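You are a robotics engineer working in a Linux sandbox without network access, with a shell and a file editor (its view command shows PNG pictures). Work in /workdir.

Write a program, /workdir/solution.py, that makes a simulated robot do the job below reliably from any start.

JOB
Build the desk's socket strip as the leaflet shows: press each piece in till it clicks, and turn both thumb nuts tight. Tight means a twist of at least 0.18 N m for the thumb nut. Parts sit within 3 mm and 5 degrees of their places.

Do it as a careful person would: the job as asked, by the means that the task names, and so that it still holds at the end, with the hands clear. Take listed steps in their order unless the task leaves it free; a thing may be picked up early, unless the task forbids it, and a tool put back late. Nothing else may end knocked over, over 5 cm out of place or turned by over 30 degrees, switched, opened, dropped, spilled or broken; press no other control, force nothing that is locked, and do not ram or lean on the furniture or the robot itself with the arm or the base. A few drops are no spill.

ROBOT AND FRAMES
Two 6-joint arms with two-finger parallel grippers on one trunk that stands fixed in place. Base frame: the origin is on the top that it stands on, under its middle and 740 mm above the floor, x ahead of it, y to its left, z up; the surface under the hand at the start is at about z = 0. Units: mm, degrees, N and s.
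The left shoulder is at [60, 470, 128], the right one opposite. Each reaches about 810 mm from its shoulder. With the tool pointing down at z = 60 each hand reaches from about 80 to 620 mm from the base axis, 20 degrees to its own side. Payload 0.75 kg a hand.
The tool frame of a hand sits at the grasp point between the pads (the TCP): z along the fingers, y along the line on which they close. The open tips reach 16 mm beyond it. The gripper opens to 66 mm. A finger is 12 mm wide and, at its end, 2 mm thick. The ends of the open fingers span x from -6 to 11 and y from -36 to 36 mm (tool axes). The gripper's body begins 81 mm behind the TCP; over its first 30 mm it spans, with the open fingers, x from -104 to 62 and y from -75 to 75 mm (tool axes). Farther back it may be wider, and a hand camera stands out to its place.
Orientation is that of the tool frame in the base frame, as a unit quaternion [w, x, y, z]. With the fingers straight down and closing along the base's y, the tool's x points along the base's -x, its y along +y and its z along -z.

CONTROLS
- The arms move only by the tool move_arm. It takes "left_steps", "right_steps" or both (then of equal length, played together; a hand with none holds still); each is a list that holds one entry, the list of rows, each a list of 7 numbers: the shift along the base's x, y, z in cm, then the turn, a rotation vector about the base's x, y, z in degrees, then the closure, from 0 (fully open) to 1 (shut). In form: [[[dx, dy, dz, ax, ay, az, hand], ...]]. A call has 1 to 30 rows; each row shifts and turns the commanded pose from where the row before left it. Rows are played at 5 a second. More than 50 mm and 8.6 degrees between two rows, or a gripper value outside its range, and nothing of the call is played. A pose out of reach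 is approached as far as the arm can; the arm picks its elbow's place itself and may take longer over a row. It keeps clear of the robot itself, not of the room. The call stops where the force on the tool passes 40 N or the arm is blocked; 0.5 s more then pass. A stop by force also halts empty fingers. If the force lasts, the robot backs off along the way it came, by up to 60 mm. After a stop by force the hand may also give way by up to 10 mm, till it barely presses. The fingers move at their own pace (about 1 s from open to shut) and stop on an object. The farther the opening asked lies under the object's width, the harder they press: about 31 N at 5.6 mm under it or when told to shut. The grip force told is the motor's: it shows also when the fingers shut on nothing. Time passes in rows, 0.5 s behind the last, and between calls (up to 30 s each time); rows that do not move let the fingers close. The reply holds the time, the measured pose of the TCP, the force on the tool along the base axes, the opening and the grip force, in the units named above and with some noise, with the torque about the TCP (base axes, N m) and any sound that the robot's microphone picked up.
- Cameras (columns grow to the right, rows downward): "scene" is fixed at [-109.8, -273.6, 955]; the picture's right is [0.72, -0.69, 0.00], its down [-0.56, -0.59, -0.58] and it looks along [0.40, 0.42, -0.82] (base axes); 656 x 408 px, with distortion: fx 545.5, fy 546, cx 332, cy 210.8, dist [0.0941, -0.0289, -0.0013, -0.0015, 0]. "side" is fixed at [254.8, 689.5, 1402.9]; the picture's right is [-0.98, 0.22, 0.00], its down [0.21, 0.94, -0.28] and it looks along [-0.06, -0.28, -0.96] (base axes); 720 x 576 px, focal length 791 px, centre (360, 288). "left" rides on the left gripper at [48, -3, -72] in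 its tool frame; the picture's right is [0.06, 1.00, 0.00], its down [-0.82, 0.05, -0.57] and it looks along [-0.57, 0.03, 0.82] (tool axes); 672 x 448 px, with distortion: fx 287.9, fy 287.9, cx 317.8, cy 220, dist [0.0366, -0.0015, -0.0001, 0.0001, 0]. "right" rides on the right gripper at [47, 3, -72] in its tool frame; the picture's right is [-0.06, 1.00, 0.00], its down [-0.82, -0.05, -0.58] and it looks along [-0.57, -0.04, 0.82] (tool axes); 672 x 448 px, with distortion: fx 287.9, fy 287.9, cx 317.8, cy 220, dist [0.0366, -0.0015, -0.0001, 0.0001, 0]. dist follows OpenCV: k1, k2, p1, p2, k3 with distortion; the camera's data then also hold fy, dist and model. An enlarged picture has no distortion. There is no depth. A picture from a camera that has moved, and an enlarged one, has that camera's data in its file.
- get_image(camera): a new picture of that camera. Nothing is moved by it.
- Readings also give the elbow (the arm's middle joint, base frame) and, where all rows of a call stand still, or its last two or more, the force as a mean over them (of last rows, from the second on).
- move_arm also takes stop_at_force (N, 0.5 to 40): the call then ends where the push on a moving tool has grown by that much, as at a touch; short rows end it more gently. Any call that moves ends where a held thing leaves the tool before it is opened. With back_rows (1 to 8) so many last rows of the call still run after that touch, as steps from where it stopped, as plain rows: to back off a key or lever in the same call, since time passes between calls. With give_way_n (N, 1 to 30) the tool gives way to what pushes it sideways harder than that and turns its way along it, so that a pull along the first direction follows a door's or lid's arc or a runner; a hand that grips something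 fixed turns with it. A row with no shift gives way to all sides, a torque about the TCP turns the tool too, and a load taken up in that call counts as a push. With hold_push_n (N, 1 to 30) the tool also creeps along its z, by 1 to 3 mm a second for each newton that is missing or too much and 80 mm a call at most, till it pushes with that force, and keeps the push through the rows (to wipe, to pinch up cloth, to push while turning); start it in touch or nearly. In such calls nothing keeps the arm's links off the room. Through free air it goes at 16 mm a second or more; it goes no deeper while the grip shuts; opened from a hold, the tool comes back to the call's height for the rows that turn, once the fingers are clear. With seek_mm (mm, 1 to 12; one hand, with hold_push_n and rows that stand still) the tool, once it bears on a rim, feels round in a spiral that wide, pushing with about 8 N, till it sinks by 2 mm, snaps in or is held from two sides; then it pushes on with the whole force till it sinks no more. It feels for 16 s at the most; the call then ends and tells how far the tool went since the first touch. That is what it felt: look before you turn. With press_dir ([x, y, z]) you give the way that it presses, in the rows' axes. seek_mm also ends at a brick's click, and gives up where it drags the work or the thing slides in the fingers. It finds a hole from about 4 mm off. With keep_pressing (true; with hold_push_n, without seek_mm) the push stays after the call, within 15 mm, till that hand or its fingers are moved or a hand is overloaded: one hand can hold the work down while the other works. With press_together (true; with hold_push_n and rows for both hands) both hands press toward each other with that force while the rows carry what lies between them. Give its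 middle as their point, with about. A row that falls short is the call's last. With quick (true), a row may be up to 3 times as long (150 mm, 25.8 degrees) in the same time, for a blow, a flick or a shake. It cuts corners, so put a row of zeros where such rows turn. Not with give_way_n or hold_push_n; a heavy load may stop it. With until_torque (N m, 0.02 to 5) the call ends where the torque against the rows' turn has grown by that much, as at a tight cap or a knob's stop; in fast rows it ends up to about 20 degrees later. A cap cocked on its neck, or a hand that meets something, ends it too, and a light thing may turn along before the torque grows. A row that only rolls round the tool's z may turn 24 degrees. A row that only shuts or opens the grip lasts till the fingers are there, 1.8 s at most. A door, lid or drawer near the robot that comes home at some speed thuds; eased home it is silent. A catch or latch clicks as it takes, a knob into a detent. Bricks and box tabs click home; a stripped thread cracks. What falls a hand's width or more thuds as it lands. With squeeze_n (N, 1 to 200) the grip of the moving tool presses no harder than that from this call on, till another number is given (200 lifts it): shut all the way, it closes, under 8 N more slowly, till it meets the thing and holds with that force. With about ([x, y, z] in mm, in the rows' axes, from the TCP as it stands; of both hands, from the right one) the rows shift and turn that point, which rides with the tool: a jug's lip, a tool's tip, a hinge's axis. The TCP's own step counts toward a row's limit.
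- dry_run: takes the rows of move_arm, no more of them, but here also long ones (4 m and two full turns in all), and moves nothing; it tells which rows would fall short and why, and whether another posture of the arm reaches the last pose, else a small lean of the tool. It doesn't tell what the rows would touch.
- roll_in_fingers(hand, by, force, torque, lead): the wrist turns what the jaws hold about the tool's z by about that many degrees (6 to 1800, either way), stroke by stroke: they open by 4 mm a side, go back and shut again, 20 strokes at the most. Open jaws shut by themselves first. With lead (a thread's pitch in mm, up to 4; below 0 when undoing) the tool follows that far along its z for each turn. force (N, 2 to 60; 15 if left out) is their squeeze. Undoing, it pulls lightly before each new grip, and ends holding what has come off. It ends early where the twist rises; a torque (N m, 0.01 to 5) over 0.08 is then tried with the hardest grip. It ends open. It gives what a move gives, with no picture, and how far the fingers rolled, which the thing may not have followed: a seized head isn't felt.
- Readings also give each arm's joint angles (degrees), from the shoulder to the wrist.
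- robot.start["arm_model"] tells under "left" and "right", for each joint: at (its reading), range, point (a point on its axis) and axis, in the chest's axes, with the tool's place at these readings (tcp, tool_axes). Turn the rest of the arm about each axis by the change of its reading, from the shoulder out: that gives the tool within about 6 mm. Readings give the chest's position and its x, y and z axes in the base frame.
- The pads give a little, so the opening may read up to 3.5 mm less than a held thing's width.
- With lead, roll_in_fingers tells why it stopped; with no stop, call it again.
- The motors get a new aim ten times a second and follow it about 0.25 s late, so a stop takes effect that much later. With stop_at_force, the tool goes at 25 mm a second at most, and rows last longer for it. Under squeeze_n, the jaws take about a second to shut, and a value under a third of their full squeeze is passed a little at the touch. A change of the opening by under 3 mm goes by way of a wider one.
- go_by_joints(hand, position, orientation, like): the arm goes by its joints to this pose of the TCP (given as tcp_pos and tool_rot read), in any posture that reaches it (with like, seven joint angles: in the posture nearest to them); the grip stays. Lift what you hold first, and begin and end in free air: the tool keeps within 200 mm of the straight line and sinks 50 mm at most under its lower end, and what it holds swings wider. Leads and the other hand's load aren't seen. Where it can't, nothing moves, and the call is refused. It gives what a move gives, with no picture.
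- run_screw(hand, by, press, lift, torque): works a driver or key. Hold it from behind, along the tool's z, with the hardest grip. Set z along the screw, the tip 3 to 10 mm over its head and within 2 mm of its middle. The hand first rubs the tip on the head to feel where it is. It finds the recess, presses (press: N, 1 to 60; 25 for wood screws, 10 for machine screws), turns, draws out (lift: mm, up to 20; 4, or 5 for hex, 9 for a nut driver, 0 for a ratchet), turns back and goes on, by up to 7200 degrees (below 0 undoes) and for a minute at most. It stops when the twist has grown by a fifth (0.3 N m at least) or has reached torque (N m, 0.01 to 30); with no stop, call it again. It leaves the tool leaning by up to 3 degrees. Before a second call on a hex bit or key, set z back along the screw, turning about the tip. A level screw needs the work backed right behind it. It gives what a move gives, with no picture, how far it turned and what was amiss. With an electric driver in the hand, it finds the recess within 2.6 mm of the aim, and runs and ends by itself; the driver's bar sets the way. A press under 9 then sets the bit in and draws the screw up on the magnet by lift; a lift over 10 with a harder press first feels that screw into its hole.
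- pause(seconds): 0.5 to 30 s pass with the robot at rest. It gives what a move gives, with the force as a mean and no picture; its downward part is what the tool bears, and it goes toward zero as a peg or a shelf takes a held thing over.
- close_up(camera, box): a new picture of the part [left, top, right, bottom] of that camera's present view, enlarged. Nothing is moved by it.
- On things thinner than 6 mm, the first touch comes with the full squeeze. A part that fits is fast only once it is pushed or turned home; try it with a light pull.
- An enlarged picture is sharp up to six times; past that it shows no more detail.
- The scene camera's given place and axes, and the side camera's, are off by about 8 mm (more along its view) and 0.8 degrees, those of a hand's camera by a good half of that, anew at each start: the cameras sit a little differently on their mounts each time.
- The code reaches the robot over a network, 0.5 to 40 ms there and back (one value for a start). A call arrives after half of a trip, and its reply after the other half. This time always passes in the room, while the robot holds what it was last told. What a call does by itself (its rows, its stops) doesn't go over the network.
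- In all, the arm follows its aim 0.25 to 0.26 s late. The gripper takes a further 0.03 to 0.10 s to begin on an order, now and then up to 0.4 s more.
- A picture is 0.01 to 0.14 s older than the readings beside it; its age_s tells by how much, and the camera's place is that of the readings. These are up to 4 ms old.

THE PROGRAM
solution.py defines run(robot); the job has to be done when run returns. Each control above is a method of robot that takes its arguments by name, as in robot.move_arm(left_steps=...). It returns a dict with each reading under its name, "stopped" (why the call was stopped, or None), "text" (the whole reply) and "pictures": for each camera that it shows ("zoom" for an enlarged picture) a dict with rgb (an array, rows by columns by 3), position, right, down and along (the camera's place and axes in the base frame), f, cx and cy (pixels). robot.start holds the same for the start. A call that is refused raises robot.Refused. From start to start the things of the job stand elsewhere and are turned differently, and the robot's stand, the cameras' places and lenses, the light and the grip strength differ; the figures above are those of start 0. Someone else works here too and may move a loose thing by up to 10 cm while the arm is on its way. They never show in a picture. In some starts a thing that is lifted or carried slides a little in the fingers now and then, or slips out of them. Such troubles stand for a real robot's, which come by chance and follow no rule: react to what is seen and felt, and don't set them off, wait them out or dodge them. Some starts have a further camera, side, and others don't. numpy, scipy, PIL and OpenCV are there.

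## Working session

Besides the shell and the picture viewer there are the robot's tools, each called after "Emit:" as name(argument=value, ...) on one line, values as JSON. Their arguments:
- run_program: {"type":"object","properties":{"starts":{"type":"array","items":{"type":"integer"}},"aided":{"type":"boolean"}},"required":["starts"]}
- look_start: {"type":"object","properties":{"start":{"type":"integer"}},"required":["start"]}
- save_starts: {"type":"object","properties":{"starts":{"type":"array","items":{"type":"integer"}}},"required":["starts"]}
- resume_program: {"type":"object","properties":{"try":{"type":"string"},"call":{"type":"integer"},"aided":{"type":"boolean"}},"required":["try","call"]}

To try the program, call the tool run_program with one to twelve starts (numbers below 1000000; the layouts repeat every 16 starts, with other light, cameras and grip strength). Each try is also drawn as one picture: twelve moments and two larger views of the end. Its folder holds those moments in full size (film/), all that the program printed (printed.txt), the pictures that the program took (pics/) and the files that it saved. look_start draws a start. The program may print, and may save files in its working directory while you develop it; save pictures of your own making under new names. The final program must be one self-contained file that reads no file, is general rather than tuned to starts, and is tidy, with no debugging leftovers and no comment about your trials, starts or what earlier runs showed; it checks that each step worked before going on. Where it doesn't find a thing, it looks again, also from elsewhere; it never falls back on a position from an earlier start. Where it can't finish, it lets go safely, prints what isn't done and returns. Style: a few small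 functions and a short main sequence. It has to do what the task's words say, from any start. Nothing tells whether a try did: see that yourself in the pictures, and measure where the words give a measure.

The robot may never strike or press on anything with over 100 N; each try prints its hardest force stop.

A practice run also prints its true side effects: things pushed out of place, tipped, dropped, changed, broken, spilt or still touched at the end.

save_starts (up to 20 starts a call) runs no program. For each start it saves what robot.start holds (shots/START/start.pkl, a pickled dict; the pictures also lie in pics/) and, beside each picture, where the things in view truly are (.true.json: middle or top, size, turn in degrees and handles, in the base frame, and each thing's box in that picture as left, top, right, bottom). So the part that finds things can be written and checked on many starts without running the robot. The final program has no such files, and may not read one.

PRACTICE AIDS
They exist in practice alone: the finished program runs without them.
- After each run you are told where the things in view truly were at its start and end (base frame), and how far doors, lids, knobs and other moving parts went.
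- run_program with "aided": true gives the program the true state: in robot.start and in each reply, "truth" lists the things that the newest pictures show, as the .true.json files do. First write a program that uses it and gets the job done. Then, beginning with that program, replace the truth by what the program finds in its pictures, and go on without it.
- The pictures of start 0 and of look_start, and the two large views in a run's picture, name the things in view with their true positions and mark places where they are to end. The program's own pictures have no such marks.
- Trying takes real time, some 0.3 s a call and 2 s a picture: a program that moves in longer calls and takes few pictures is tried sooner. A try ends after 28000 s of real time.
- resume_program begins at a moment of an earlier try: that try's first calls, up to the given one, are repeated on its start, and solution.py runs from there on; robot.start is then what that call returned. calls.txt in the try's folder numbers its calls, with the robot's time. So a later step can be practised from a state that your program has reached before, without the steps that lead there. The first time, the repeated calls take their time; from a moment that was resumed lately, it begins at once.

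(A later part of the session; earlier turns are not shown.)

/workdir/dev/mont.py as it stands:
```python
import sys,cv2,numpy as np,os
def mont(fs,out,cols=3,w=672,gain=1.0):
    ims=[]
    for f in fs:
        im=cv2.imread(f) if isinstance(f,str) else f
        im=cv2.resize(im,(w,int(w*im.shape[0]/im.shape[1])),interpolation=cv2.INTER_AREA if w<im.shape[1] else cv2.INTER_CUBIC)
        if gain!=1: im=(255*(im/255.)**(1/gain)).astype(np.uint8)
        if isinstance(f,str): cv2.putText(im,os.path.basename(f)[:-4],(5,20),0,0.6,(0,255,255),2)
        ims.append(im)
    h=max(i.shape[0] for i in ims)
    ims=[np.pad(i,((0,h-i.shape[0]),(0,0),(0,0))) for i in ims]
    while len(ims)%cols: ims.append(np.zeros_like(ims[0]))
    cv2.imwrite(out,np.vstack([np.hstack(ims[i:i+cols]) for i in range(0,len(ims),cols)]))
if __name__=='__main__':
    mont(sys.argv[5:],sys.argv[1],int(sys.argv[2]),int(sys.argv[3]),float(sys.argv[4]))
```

Emit:
run_program(starts=[4,7,13,3], aided=true)

```text
start 4: the program ran to its end; ended at 51 s after 36 calls; force stops 0; side effects: none; picture: runs/004_start4/film.png
truly, at the start (base frame, mm): socket trough middle [230.0, 170.0, 26.0], turned -90.0 degrees; face frame middle [355.0, 170.0, 8.0], turned -90.0 degrees; black switch module middle [276.0, 452.0, 19.0], turned -57.0 degrees; grey fuse module middle [440.0, 427.0, 17.0], turned 73.0 degrees; white socket module middle [418.0, 507.0, 17.0], turned 155.0 degrees; red socket module middle [434.0, 179.0, 17.0], turned 45.0 degrees; green charging module middle [153.0, 345.0, 17.0], turned -112.0 degrees; blue network module middle [355.0, 428.0, 17.0], turned -121.0 degrees; thumb nut middle [294.0, 60.0, 8.0], turned 11.0 degrees; yellow network insert middle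 [233.0, -46.0, 15.0], turned -35.0 degrees; thumb nut middle [362.0, -146.0, 8.0], turned 41.0 degrees; yellow network insert middle [147.0, 155.0, 15.0], turned -121.0 degrees; white charger middle [437.0, 3.0, 12.0], turned -34.0 degrees; black charger middle [93.0, -50.0, 12.0], turned -12.0 degrees; orange fuse carrier middle [476.0, -164.0, 15.0], turned 43.0 degrees; blue label bottle middle [370.0, -378.0, 67.0], turned -90.0 degrees
truly, at the end (base frame, mm): socket trough middle [230.0, 170.0, 26.0], turned -90.0 degrees; face frame middle [355.0, 170.0, 8.0], turned -90.0 degrees; black switch module middle [276.0, 452.0, 19.0], turned -57.0 degrees; grey fuse module middle [440.0, 427.0, 17.0], turned 73.0 degrees; white socket module middle [418.0, 507.0, 17.0], turned 155.0 degrees; red socket module middle [425.0, 150.0, 17.0], turned 42.0 degrees; green charging module middle [153.0, 345.0, 17.0], turned -112.0 degrees; blue network module middle [355.0, 428.0, 17.0], turned -121.0 degrees; thumb nut middle [294.0, 60.0, 8.0], turned 11.0 degrees; yellow network insert middle [233.0, -46.0, 15.0], turned -35.0 degrees; thumb nut middle [362.0, -146.0, 8.0], turned 41.0 degrees; yellow network insert middle [147.0, 155.0, 15.0], turned -121.0 degrees; white charger middle [437.0, 3.0, 12.0], turned -34.0 degrees; black charger middle [93.0, -50.0, 12.0], turned -12.0 degrees; orange fuse carrier middle [476.0, -164.0, 15.0], turned 43.0 degrees; green spray head middle [381.0, -290.0, 37.0], turned -90.0 degrees
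<class 'list'> [{'name': 'socket trough', 'centre': [230.0, 170.0, 26.0], 'size': [370.0, 58.0, 52.0], 'yaw': -90.0, 'tilt': 0, 'foot_top_z': [0.0, 52.0]}, {'name': 'face frame', 'centre': [355.0, 170.0, 8.0], 'size': [370.0, 58.0, 16.0], 'yaw': -90.0, 'tilt': 0, 'foot_top_z': [0.0, 16.0]}, {'name': 'black switch module', 'centre': [276.0, 452.0, 19.0], 'size': [45.0, 45.0, 38.0], 'yaw': -57.0, 'tilt': 0, 'foot_top_z': [0.0, 38.0]}, {'name': 'grey fuse module', 'centre': [440.0, 427.0, 17.0], 'size': [45.0, 45.0, 34.0], 'yaw': 73.0, 'tilt': 0, 'foot_top_z': [0.0, 34.0]}, {'name': 'white socket module', 'cent
1797880243.3775952 1797880302.3883333

start 7: the program ran to its end; ended at 51 s after 36 calls; force stops 0; side effects: none; picture: runs/004_start7/film.png
truly, at the start (base frame, mm): socket trough middle [316.0, 233.0, 26.0], turned -88.0 degrees; face frame middle [454.0, 231.0, 8.0], turned -83.0 degrees; black switch module middle [511.0, 557.0, 19.0], turned -27.0 degrees; grey fuse module middle [212.0, 528.0, 17.0], turned -134.0 degrees; white socket module middle [421.0, 483.0, 17.0], turned -146.0 degrees; red socket module middle [524.0, 472.0, 17.0], turned -155.0 degrees; green charging module middle [212.0, 217.0, 17.0], turned 169.0 degrees; blue network module middle [340.0, 554.0, 17.0], turned -95.0 degrees; thumb nut middle [92.0, 119.0, 8.0], turned 102.0 degrees; yellow network insert middle [331.0, -141.0, 15.0], turned -52.0 degrees; thumb nut middle [202.0, 146.0, 8.0], turned 167.0 degrees; yellow network insert middle [459.0, 19.0, 15.0], turned -91.0 degrees; white charger middle [112.0, -85.0, 12.0], turned -140.0 degrees; black charger middle [505.0, -124.0, 12.0], turned -162.0 degrees; orange fuse carrier middle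 [206.0, -34.0, 15.0], turned 114.0 degrees; red spray head middle [251.0, -240.0, 37.0], turned -90.0 degrees
truly, at the end (base frame, mm): socket trough middle [316.0, 233.0, 26.0], turned -88.0 degrees; face frame middle [454.0, 231.0, 8.0], turned -83.0 degrees; black switch module middle [511.0, 557.0, 19.0], turned -27.0 degrees; grey fuse module middle [212.0, 528.0, 17.0], turned -134.0 degrees; white socket module middle [421.0, 483.0, 17.0], turned -146.0 degrees; red socket module middle [524.0, 472.0, 17.0], turned -155.0 degrees; green charging module middle [212.0, 217.0, 17.0], turned 169.0 degrees; blue network module middle [340.0, 554.0, 17.0], turned -95.0 degrees; thumb nut middle [92.0, 119.0, 8.0], turned 102.0 degrees; yellow network insert middle [331.0, -141.0, 15.0], turned -52.0 degrees; thumb nut middle [202.0, 146.0, 8.0], turned 167.0 degrees; yellow network insert middle [459.0, 19.0, 15.0], turned -91.0 degrees; white charger middle [112.0, -85.0, 12.0], turned -140.0 degrees; black charger middle [505.0, -124.0, 12.0], turned -162.0 degrees; orange fuse carrier middle [206.0, -34.0, 15.0], turned 114.0 degrees; red spray head middle [251.0, -240.0, 37.0], turned -90.0 degrees
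<class 'list'> [{'name': 'socket trough', 'centre': [316.0, 233.0, 26.0], 'size': [370.0, 58.0, 52.0], 'yaw': -88.0, 'tilt': 0, 'foot_top_z': [0.0, 52.0]}, {'name': 'face frame', 'centre': [454.0, 231.0, 8.0], 'size': [370.0, 58.0, 16.0], 'yaw': -83.0, 'tilt': 0, 'foot_top_z': [0.0, 16.0]}, {'name': 'black switch module', 'centre': [511.0, 557.0, 19.0], 'size': [45.0, 45.0, 38.0], 'yaw': -27.0, 'tilt': 0, 'foot_top_z': [0.0, 38.0]}, {'name': 'grey fuse module', 'centre': [212.0, 528.0, 17.0], 'size': [45.0, 45.0, 34.0], 'yaw': -134.0, 'tilt': 0, 'foot_top_z': [0.0, 34.0]}, {'name': 'white socket module', 'ce
1797880239.074165 1797880299.887951

start 13: the program ran to its end; ended at 56 s after 40 calls; force stops 0; side effects: none; picture: runs/004_start13/film.png
truly, at the start (base frame, mm): socket trough middle [176.0, 131.0, 26.0], turned -75.0 degrees; face frame middle [403.0, 129.0, 8.0], turned -91.0 degrees; black switch module middle [478.0, 292.0, 19.0], turned -76.0 degrees; grey fuse module middle [577.0, 387.0, 17.0], turned -46.0 degrees; white socket module middle [321.0, 198.0, 17.0], turned 16.0 degrees; red socket module middle [339.0, 405.0, 17.0], turned -169.0 degrees; green charging module middle [482.0, 125.0, 17.0], turned -101.0 degrees; blue network module middle [434.0, 424.0, 17.0], turned -126.0 degrees; thumb nut middle [210.0, -104.0, 8.0], turned -114.0 degrees; yellow network insert middle [301.0, -28.0, 15.0], turned 131.0 degrees; thumb nut middle [115.0, -141.0, 8.0], turned -45.0 degrees; yellow network insert middle [509.0, -68.0, 15.0], turned 165.0 degrees; white charger middle [561.0, -163.0, 12.0], turned -88.0 degrees; black charger middle [308.0, -230.0, 12.0], turned -119.0 degrees; orange fuse carrier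 middle [329.0, 13.0, 15.0], turned -86.0 degrees; red spray head middle [251.0, -340.0, 37.0], turned -90.0 degrees
truly, at the end (base frame, mm): socket trough middle [176.0, 131.0, 26.0], turned -75.0 degrees; face frame middle [403.0, 129.0, 8.0], turned -91.0 degrees; black switch module middle [478.0, 292.0, 19.0], turned -76.0 degrees; grey fuse module middle [577.0, 387.0, 17.0], turned -46.0 degrees; white socket module middle [321.0, 198.0, 17.0], turned 16.0 degrees; red socket module middle [339.0, 405.0, 17.0], turned -169.0 degrees; green charging module middle [482.0, 125.0, 17.0], turned -101.0 degrees; blue network module middle [434.0, 424.0, 17.0], turned -126.0 degrees; thumb nut middle [210.0, -104.0, 8.0], turned -114.0 degrees; yellow network insert middle [301.0, -28.0, 15.0], turned 131.0 degrees; thumb nut middle [115.0, -141.0, 8.0], turned -45.0 degrees; yellow network insert middle [509.0, -68.0, 15.0], turned 165.0 degrees; white charger middle [561.0, -163.0, 12.0], turned -88.0 degrees; black charger middle [308.0, -230.0, 12.0], turned -119.0 degrees; orange fuse carrier middle [329.0, 13.0, 15.0], turned -86.0 degrees; red spray head middle [251.0, -340.0, 37.0], turned -90.0 degrees
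<class 'list'> [{'name': 'socket trough', 'centre': [176.0, 131.0, 26.0], 'size': [370.0, 58.0, 52.0], 'yaw': -75.0, 'tilt': 0, 'foot_top_z': [0.0, 52.0]}, {'name': 'face frame', 'centre': [403.0, 129.0, 8.0], 'size': [370.0, 58.0, 16.0], 'yaw': -91.0, 'tilt': 0, 'foot_top_z': [0.0, 16.0]}, {'name': 'black switch module', 'centre': [478.0, 292.0, 19.0], 'size': [45.0, 45.0, 38.0], 'yaw': -76.0, 'tilt': 0, 'foot_top_z': [0.0, 38.0]}, {'name': 'grey fuse module', 'centre': [577.0, 387.0, 17.0], 'size': [45.0, 45.0, 34.0], 'yaw': -46.0, 'tilt': 0, 'foot_top_z': [0.0, 34.0]}, {'name': 'white socket module', 'cen
1797880240.9383812 1797880304.9130197

start 3: the program ran to its end; ended at 51 s after 36 calls; force stops 0; side effects: none; picture: runs/004_start3/film.png
truly, at the start (base frame, mm): socket trough middle [222.0, 153.0, 26.0], turned -96.0 degrees; face frame middle [334.0, 169.0, 8.0], turned -87.0 degrees; black switch module middle [426.0, 373.0, 19.0], turned 171.0 degrees; grey fuse module middle [186.0, 393.0, 17.0], turned -93.0 degrees; white socket module middle [535.0, 451.0, 17.0], turned -144.0 degrees; red socket module middle [395.0, 449.0, 17.0], turned 77.0 degrees; green charging module middle [81.0, 303.0, 17.0], turned -79.0 degrees; blue network module middle [293.0, 451.0, 17.0], turned -130.0 degrees; thumb nut middle [106.0, 49.0, 8.0], turned 141.0 degrees; yellow network insert middle [93.0, -65.0, 15.0], turned 22.0 degrees; thumb nut middle [342.0, -164.0, 8.0], turned 84.0 degrees; yellow network insert middle [291.0, -220.0, 15.0], turned 144.0 degrees; white charger middle [132.0, -187.0, 12.0], turned -18.0 degrees; black charger middle [437.0, -159.0, 12.0], turned 49.0 degrees; orange fuse carrier middle [428.0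, 189.0, 15.0], turned 16.0 degrees; blue label bottle middle [370.0, -378.0, 67.0], turned -90.0 degrees
truly, at the end (base frame, mm): socket trough middle [222.0, 153.0, 26.0], turned -96.0 degrees; face frame middle [334.0, 169.0, 8.0], turned -87.0 degrees; black switch module middle [426.0, 373.0, 19.0], turned 171.0 degrees; grey fuse module middle [186.0, 393.0, 17.0], turned -93.0 degrees; white socket module middle [535.0, 451.0, 17.0], turned -144.0 degrees; red socket module middle [395.0, 449.0, 17.0], turned 77.0 degrees; green charging module middle [81.0, 303.0, 17.0], turned -79.0 degrees; blue network module middle [293.0, 451.0, 17.0], turned -130.0 degrees; thumb nut middle [106.0, 49.0, 8.0], turned 141.0 degrees; yellow network insert middle [93.0, -65.0, 15.0], turned 22.0 degrees; thumb nut middle [342.0, -164.0, 8.0], turned 84.0 degrees; yellow network insert middle [291.0, -220.0, 15.0], turned 144.0 degrees; white charger middle [132.0, -187.0, 12.0], turned -18.0 degrees; black charger middle [437.0, -159.0, 12.0], turned 49.0 degrees; orange fuse carrier middle [428.0, 189.0, 15.0], turned 16.0 degrees; green spray head middle [381.0, -290.0, 37.0], turned -90.0 degrees
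<class 'list'> [{'name': 'socket trough', 'centre': [222.0, 153.0, 26.0], 'size': [370.0, 58.0, 52.0], 'yaw': -96.0, 'tilt': 0, 'foot_top_z': [0.0, 52.0]}, {'name': 'face frame', 'centre': [334.0, 169.0, 8.0], 'size': [370.0, 58.0, 16.0], 'yaw': -87.0, 'tilt': 0, 'foot_top_z': [0.0, 16.0]}, {'name': 'black switch module', 'centre': [426.0, 373.0, 19.0], 'size': [45.0, 45.0, 38.0], 'yaw': 171.0, 'tilt': 0, 'foot_top_z': [0.0, 38.0]}, {'name': 'grey fuse module', 'centre': [186.0, 393.0, 17.0], 'size': [45.0, 45.0, 34.0], 'yaw': -93.0, 'tilt': 0, 'foot_top_z': [0.0, 34.0]}, {'name': 'white socket module', 'cen
1797880240.5089326 1797880303.5743296
```

```bash
cd /workdir/runs; python3 /workdir/dev/mont.py /workdir/v/a.png 4 500 1.4 004_start3/{black_sw,grey,white_so,red,green,blue,thumb,yellow,white_ch,black_ch,orange}*.png 004_start7/white_ch*.png 004_start13/{orange,black_ch,thumb,blue}*.png
```

```text
[ WARN:0@0.035] global loadsave.cpp:275 findDecoder imread_('004_start3/grey*.png'): can't open/read file: check file path/integrity
Traceback (most recent call last):
  File "/workdir/dev/mont.py", line 15, in <module>
    mont(sys.argv[5:],sys.argv[1],int(sys.argv[2]),int(sys.argv[3]),float(sys.argv[4]))
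    ~~~~^^^^^^^^^^^^^^^^^^^^^^^^^^^^^^^^^^^^^^^^^^^^^^^^^^^^^^^^^^^^^^^^^^^^^^^^^^^^^^^
  File "/workdir/dev/mont.py", line 6, in mont
    im=cv2.resize(im,(w,int(w*im.shape[0]/im.shape[1])),interpolation=cv2.INTER_AREA if w<im.shape[1] else cv2.INTER_CUBIC)
                              ^^^^^^^^
AttributeError: 'NoneType' object has no attribute 'shape'
```

View /workdir/v/a.png

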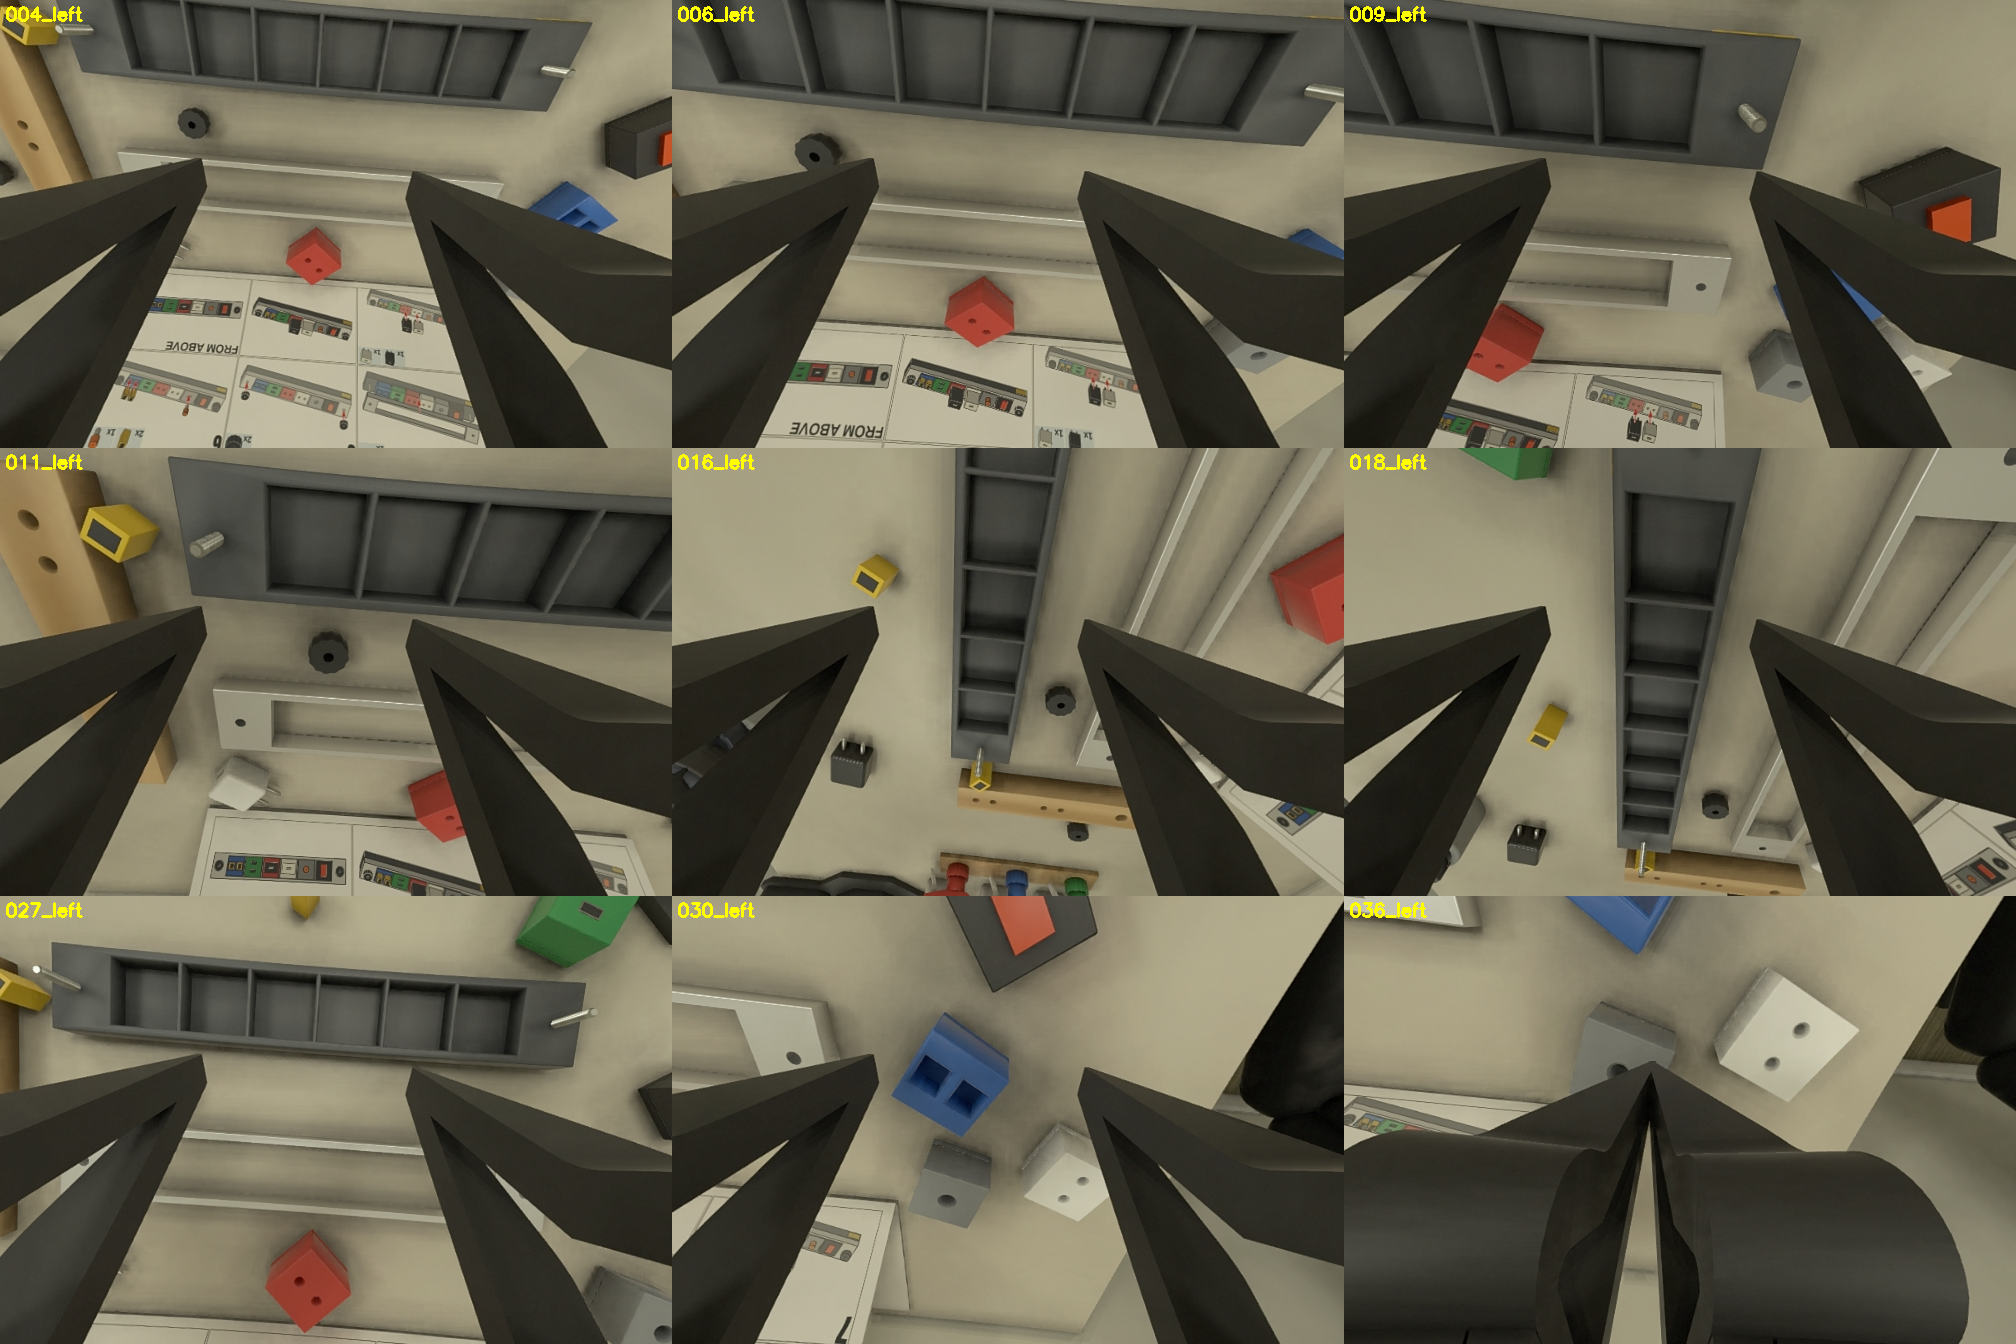

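```bash
cd /workdir/runs; python3 /workdir/dev/mont.py /workdir/v/b.png 4 500 1.4 004_start4/{black_sw,grey,white_so,red,blue,thumb,yellow,white_ch,black_ch,orange}*.png 004_start7/{green,white_ch}*.png 004_start13/{orange,black_ch,thumb,blue}*.png
```

```text
[ WARN:0@0.131] global loadsave.cpp:275 findDecoder imread_('004_start4/white_ch*.png'): can't open/read file: check file path/integrity
Traceback (most recent call last):
  File "/workdir/dev/mont.py", line 15, in <module>
    mont(sys.argv[5:],sys.argv[1],int(sys.argv[2]),int(sys.argv[3]),float(sys.argv[4]))
    ~~~~^^^^^^^^^^^^^^^^^^^^^^^^^^^^^^^^^^^^^^^^^^^^^^^^^^^^^^^^^^^^^^^^^^^^^^^^^^^^^^^
  File "/workdir/dev/mont.py", line 6, in mont
    im=cv2.resize(im,(w,int(w*im.shape[0]/im.shape[1])),interpolation=cv2.INTER_AREA if w<im.shape[1] else cv2.INTER_CUBIC)
                              ^^^^^^^^
AttributeError: 'NoneType' object has no attribute 'shape'
```

View /workdir/v/b.png

```text
The path /workdir/v/b.png does not exist. Please provide a valid path.
```

```bash
cd /workdir/runs; python3 /workdir/dev/mont.py /workdir/v/b.png 4 500 1.4 $(ls 004_start4/{black_sw,grey,white_so,red,blue,thumb,yellow,black_ch,orange}*.png 004_start7/{green,white_ch}*.png 004_start3/white_ch*.png 004_start13/{orange,black_ch,thumb,blue}*.png 2>/dev/null)
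```

```text
(no output)
```

View /workdir/v/b.png

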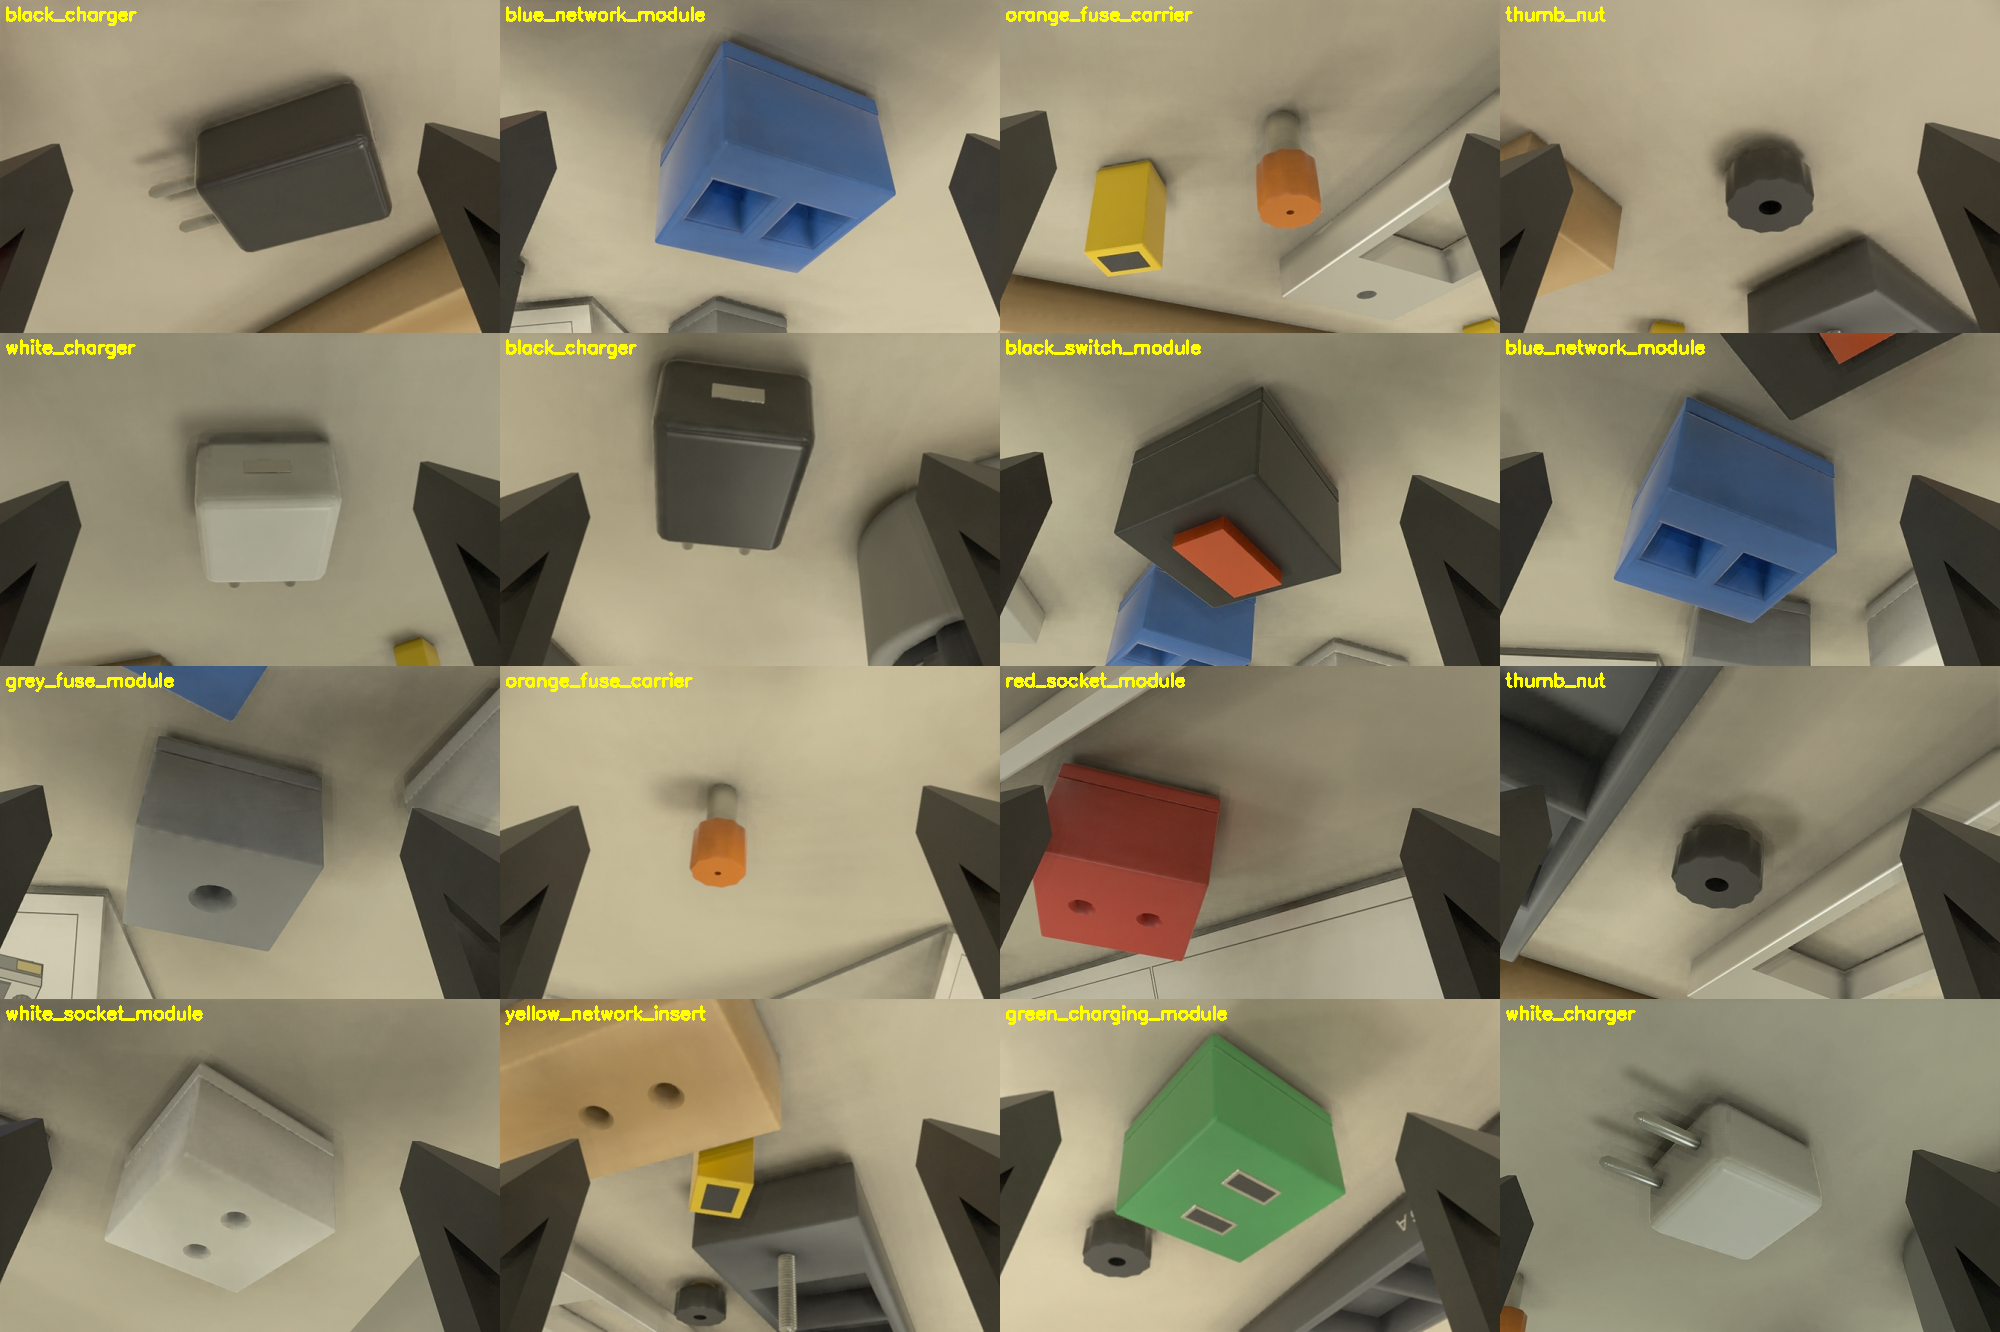

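```bash
cd /workdir; cat > dev/vis0.py <<'EOF'
import numpy as np, cv2
from scipy.spatial.transform import Rotation
def pose(R=np.eye(3), p=(0,0,0)):
    T=np.eye(4); T[:3,:3]=R; T[:3,3]=p; return T
def shift(x=0,y=0,z=0): return pose(p=(x,y,z))
def turn(axis,deg): return pose(Rotation.from_euler(axis,deg,degrees=True).as_matrix())
def inv(T): return pose(T[:3,:3].T,-T[:3,:3].T@T[:3,3])
def apply(T,P): return np.asarray(P,float)@T[:3,:3].T+T[:3,3]
def twist(v): return pose(cv2.Rodrigues(np.radians(np.asarray(v[3:],float)))[0],v[:3])
def untwist(T): return np.r_[T[:3,3],Rotation.from_matrix(T[:3,:3]).as_rotvec(degrees=True)]
def unit(v): return v/(np.linalg.norm(v,axis=-1,keepdims=True)+1e-12)
def rect(w,d,x=0,y=0): return np.array([[-w,-d],[w,-d],[w,d],[-w,d]])/2+[x,y]
def ring(dia,x=0,y=0,n=20):
    a=np.arange(n)*2*np.pi/n
    return np.c_[np.cos(a),np.sin(a)]*dia/2+[x,y]
def line(a,b,n1,n2,step,smooth=0,radius=0):
    a,b=np.array(a,float),np.array(b,float); L=np.linalg.norm(b-a)
    k=max(1,int(round(L/step))); s=(np.arange(k)+.5)/k
    return np.c_[a+s[:,None]*(b-a),np.tile(np.r_[(b-a)/L,n1,n2,smooth,radius],(k,1))]
def outline(poly,z,step=3):
    up=[0,0,1]
    return np.vstack([line([*a,z],[*b,z],up,up,step) for a,b in zip(poly,np.roll(poly,-1,0))])
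class Shape:
    def __init__(s,step=3): s.edges=np.zeros((0,14)); s.solids=[]; s.step=step
    def prism(s,poly,z0,z1,radius=0,bottom=True,top=True):
        nxt=np.roll(poly,-1,0); d=unit(nxt-poly); N=np.c_[d[:,1],-d[:,0],0*d[:,0]]
        sm=radius>0; E=[]
        for i,(a,b) in enumerate(zip(poly,nxt)):
            if top: E.append(line([*a,z1],[*b,z1],N[i],[0,0,1],s.step,sm,radius))
            if bottom: E.append(line([*a,z0],[*b,z0],N[i],[0,0,-1],s.step,sm,radius))
            E.append(line([*a,z0],[*a,z1],N[i],N[i-1],s.step,sm or len(poly)>4,radius))
        s.edges=np.vstack([s.edges]+E)
        pl=np.vstack([np.c_[N,(N[:,:2]*poly).sum(1)],[0,0,1,z1],[0,0,-1,-z0]]); pl[:,3]+=radius*.6
        s.solids.append(pl); return s
    def mark(s,poly,z): s.edges=np.vstack([s.edges,outline(poly,z,s.step)]); return s
def hidden(P,eye,solids,margin=-0.15):
    out=np.zeros(len(P),bool); D=eye-P
    for pl in solids:
        den=D@pl[:,:3].T; num=pl[:,3]+margin-P@pl[:,:3].T
        t=num/np.where(abs(den)<1e-9,1e-9,den)
        lo=np.where(den<0,t,0).max(1).clip(0); hi=np.where(den>=0,t,1).min(1)
        out|=lo<hi
    return out
class View:
    def __init__(s,p):
        rgb=p['rgb']; s.f,s.c=p['f'],np.array([p['cx'],p['cy']])-0.5
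        if 'dist' in p:
            K=np.array([[p['f'],0,s.c[0]],[0,p['fy'],s.c[1]],[0,0,1]]); K2=K.copy(); K2[1,1]=p['f']
            rgb=cv2.undistort(rgb,K,np.array(p['dist']),None,K2)
        s.rgb=rgb; s.size=np.array(rgb.shape[1::-1])
        R=np.c_[p['right'],p['down'],p['along']]; u,_,vt=np.linalg.svd(R)
        s.T=pose(u@vt,p['position'])
        L=np.log(cv2.GaussianBlur(rgb.astype(np.float32),(0,0),0.7)+20)
        s.feat=cv2.transform(L,np.float32([[.33,.34,.33],[1.2,-1.2,0],[.6,.6,-1.2]]))
        s.mask=np.ones(rgb.shape[:2],bool)
    def project(s,Pc): return Pc[:,:2]/np.maximum(Pc[:,2:],1e-3)*s.f+s.c
def visible(view,shape,T):
    E=shape.edges; eye=inv(T)[:3,3]; ray=eye-E[:,:3]
    f1=(ray*E[:,6:9]).sum(1)>0; f2=(ray*E[:,9:12]).sum(1)>0
    E=E[np.where(E[:,12]>0,f1!=f2,f1|f2)]
    out=unit(np.cross(E[:,3:6],eye-E[:,:3])); out*=np.sign((out*(E[:,6:9]+E[:,9:12])).sum(1)+1e-9)[:,None]
    P=E[:,:3]+out*E[:,13:]
    Pc=apply(T,P); uv=view.project(Pc)
    ok=(Pc[:,2]>10)&(uv>3).all(1)&(uv<view.size-4).all(1)
    ok[ok]=view.mask[uv[ok,1].astype(int),uv[ok,0].astype(int)]
    ok[ok]=~hidden(P[ok],eye,shape.solids)
    return P[ok],E[ok,3:6],np.nonzero(ok)[0]
def profiles(view,P,D,T,reach):
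    uv=view.project(apply(T,P)); t=unit(view.project(apply(T,P+D*.1))-uv); n=np.c_[-t[:,1],t[:,0]]
    s=np.arange(-reach-1,reach+2); acc=0
    for k in (-1.5,0,1.5):
        G=(uv[:,None]+k*t[:,None]+s[None,:,None]*n[:,None]).astype(np.float32)
        acc=acc+cv2.remap(view.feat,G[...,0],G[...,1],cv2.INTER_LINEAR,borderMode=cv2.BORDER_REPLICATE)
    g=np.linalg.norm(acc[:,2:]-acc[:,:-2],axis=2)/6
    return uv,n,g
def match(view,P,D,T,reach):
    uv,n,g=profiles(view,P,D,T,reach+1)
    a,b,c=g[:,:-2],g[:,1:-1],g[:,2:]; s=np.arange(-reach,reach+1)
    off=s+np.clip(.5*(a-c)/np.minimum(a-2*b+c,-1e-9),-.5,.5)
    st=np.where((b>=a)&(b>c),b**2/(b**2+.03**2),0)
    return uv,n,off,st
def jac(view,P,T,n):
    Pc=apply(T,P); z=Pc[:,2:]
    gc=np.c_[n,-(n*Pc[:,:2]/z).sum(1)]*view.f/z; go=gc@T[:3,:3]
    return np.c_[go,np.radians(np.cross(P,go))]
def fit(view,shape,T,sig=(20,20,20,5,5,5),sched=(12,8,5,3,2,1.2,1.2),T0=None):
    T0=T if T0 is None else T0; W0=np.diag(1/np.array(sig,float)**2)
    for sg in sched:
        P,D,_=visible(view,shape,T)
        if len(P)<5: return T,0,None
        uv,n,off,st=match(view,P,D,T,int(2.5*sg)+1); J=jac(view,P,T,n); x=np.zeros(6); e=untwist(inv(T0)@T)
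        for _ in range(4):
            w=st*np.exp(-.5*((off-(J@x)[:,None])/sg)**2); tot=w.sum(1)
            r=(w*off).sum(1)/(tot+1e-9); k=tot/(tot+.15)/max(sg,1)**2
            H=J.T@(J*k[:,None])+W0; x=np.linalg.solve(H,J.T@(k*r)-W0@e)
        T=T@twist(x)
    return T,w.max(1).mean(),H
def draw(view,items,gain=1.4,scale=1):
    im=(255*(view.rgb[:,:,::-1]/255.)**(1/gain)).astype(np.uint8); im=cv2.resize(im,None,fx=scale,fy=scale,interpolation=cv2.INTER_CUBIC)
    for sh,T in items:
        P,D,_=visible(view,sh,T)
        for u in (view.project(apply(T,P))+.5)*scale-.5: cv2.circle(im,tuple((u*16).astype(int)),12,(255,0,255),-1,cv2.LINE_AA,4)
    return im
EOF
cat > dev/t1.py <<'EOF'
import sys; sys.path.insert(0,'/workdir/dev')
from vis0 import *; from mont import mont; import pickle
def trough(h=24,pitch=48,pw=46,pd=46,sx=165,L=370,W=58):
    s=Shape(4).prism(rect(L,W),0,h)
    for i in range(6): s.mark(rect(pw,pd,(i-2.5)*pitch),h)
    for x in (-sx,sx): s.prism(ring(6,x,n=12),h,52,bottom=False,top=False)
    return s
log=pickle.load(open('/workdir/runs/003_start4/log.pkl','rb'))
Tw=shift(230,170,0)@turn('z',-90); ims=[]; sh=trough()
for r in [log[i] for i in (1,3,4,6,7,11)]:
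    v=View(r['pictures']['left']); T0=inv(v.T)@Tw
    T,sc,H=fit(v,sh,T0,sched=(20,15,12,8,5,3,2,1.2,1.2))
    print(round(sc,2),untwist(Tw@inv(T)@inv(v.T)).round(1))
    ims.append(draw(v,[(sh,T)]))
mont(ims,'/workdir/v/a.png',3,672)
EOF
python3 dev/t1.py
```

```text
0.81 [-6.3 -3.9 15.6 -1.6  2.8  0.6]
0.59 [ 0.1 -5.7 47.6 -3.9  6.4  0.7]
0.56 [-2.5  1.4 36.3  0.6  8.6  1.2]
0.82 [-0.5 -6.4 11.  -0.5  3.2  1.2]
0.84 [  4.5 -10.3  12.5  -0.6   3.2   1.3]
0.75 [-2.  -7.1  8.6 -2.1 -0.2  1.1]
```

View /workdir/v/a.png

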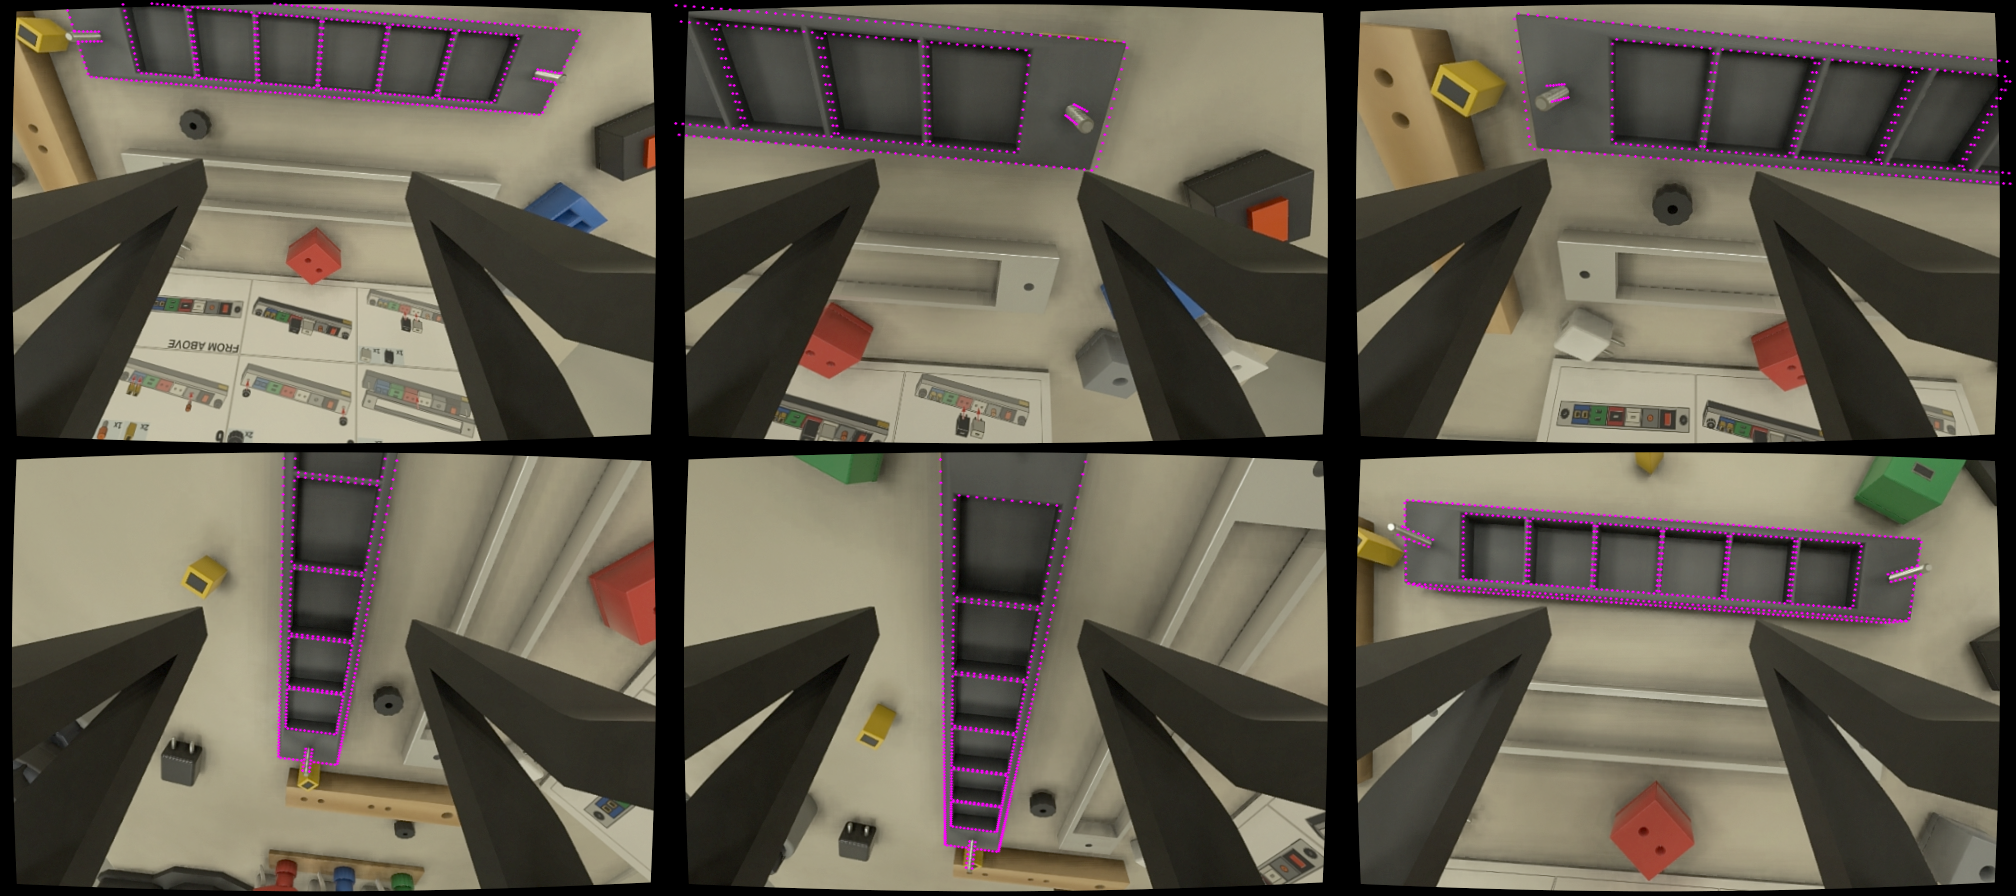

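```bash
cd /workdir; cat > solution.py <<'EOF'
import numpy as np, cv2, time, os, pickle, sys
from scipy.spatial.transform import Rotation as Rot
def q2R(q): return Rot.from_quat([q[1],q[2],q[3],q[0]]).as_matrix()
DOWN=np.diag([-1.,1,-1])
def Rz(a): return Rot.from_euler('z',a,degrees=True).as_matrix()
def Ry(a): return Rot.from_euler('y',a,degrees=True).as_matrix()
def Rx(a): return Rot.from_euler('x',a,degrees=True).as_matrix()
def run(robot):
    r=robot.start; rng=np.random.default_rng(1)
    cmd={h:[np.array(r[h+'_tcp_pos']), q2R(r[h+'_tool_rot'])] for h in ('left','right')}
    log=[]
    def go(h,p,R,g=0):
        p=np.array(p,float)
        d=p-cmd[h][0]; w=Rot.from_matrix(R@cmd[h][1].T).as_rotvec(degrees=True)
        n=int(max(1,np.ceil(np.linalg.norm(d)/40),np.ceil(np.linalg.norm(w)/8.4)))
        r=robot.move_arm(**{h+'_steps':[[list(d/10/n)+list(w/n)+[g]]*n+[[0]*6+[g]]*3]})
        cmd[h]=[p,R]
        return r
    tr=[t for t in r['truth'] if 'trough' in t['name']][0]; c=np.array(tr['centre'],float)
    fr=[t for t in r['truth'] if 'frame' in t['name']][0]
    go('right',[300,-400,300],DOWN); go('left',[300,550,300],DOWN)
    s=r['pictures']['side']
    def px(P):
        d=np.array(P)-s['position']; return s['cx']+s['f']*(d@s['right'])/(d@s['along']), s['cy']+s['f']*(d@s['down'])/(d@s['along'])
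    side=[]
    for t in (tr,fr):
        u,v=px(t['centre']); side.append((t,robot.close_up(camera='side',box=[u-115,v-92,u+115,v+92])['pictures']['zoom']))
    u,v=px([400,-80,10]); side.append((None,robot.close_up(camera='side',box=[u-115,v-92,u+115,v+92])['pictures']['zoom']))
    for h,n in (('left',26),('right',10)):
        sy=470 if h=='left' else -470
        k=0
        while k<n:
            along=rng.uniform(-170,170)
            yaw=tr['yaw']+(180 if tr['yaw']>0 else 0)
            p=c+Rz(yaw)@np.array([along,0,0]); p[2]=rng.uniform(85,170)
            base=np.degrees(np.arctan2(p[1]-sy,p[0]-60))
            a=base+rng.uniform(-100,100)
            R=Rz(a)@Ry(rng.choice([0,0,0,rng.uniform(-35,35)]))@DOWN
            p=p-Rz(a)@np.array([35,0,0])
            w=p-R[:,2]*200
            if np.linalg.norm(w-[60,sy,128])>585 or np.hypot(w[0]-60,w[1]-sy)<200:
                if rng.random()<0.01: k+=1
                continue
            k+=1
            if k==1: go(h,[p[0],p[1],220],Rz(base)@DOWN)
            r=go(h,p,R)
            z=robot.close_up(camera=h,box=[0,0,672,448])
            log.append((h,{a:b for a,b in r.items() if a!='text'},z['pictures']['zoom'],p,R))
        go(h,[cmd[h][0][0],cmd[h][0][1],250],Rz(base)@DOWN); go(h,[300,sy*1.1,300],DOWN)
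    pickle.dump(dict(log=log,side=side,truth=robot.start['truth'],model=robot.start['arm_model']),open('log.pkl','wb'))
EOF
```

```text
(no output)
```

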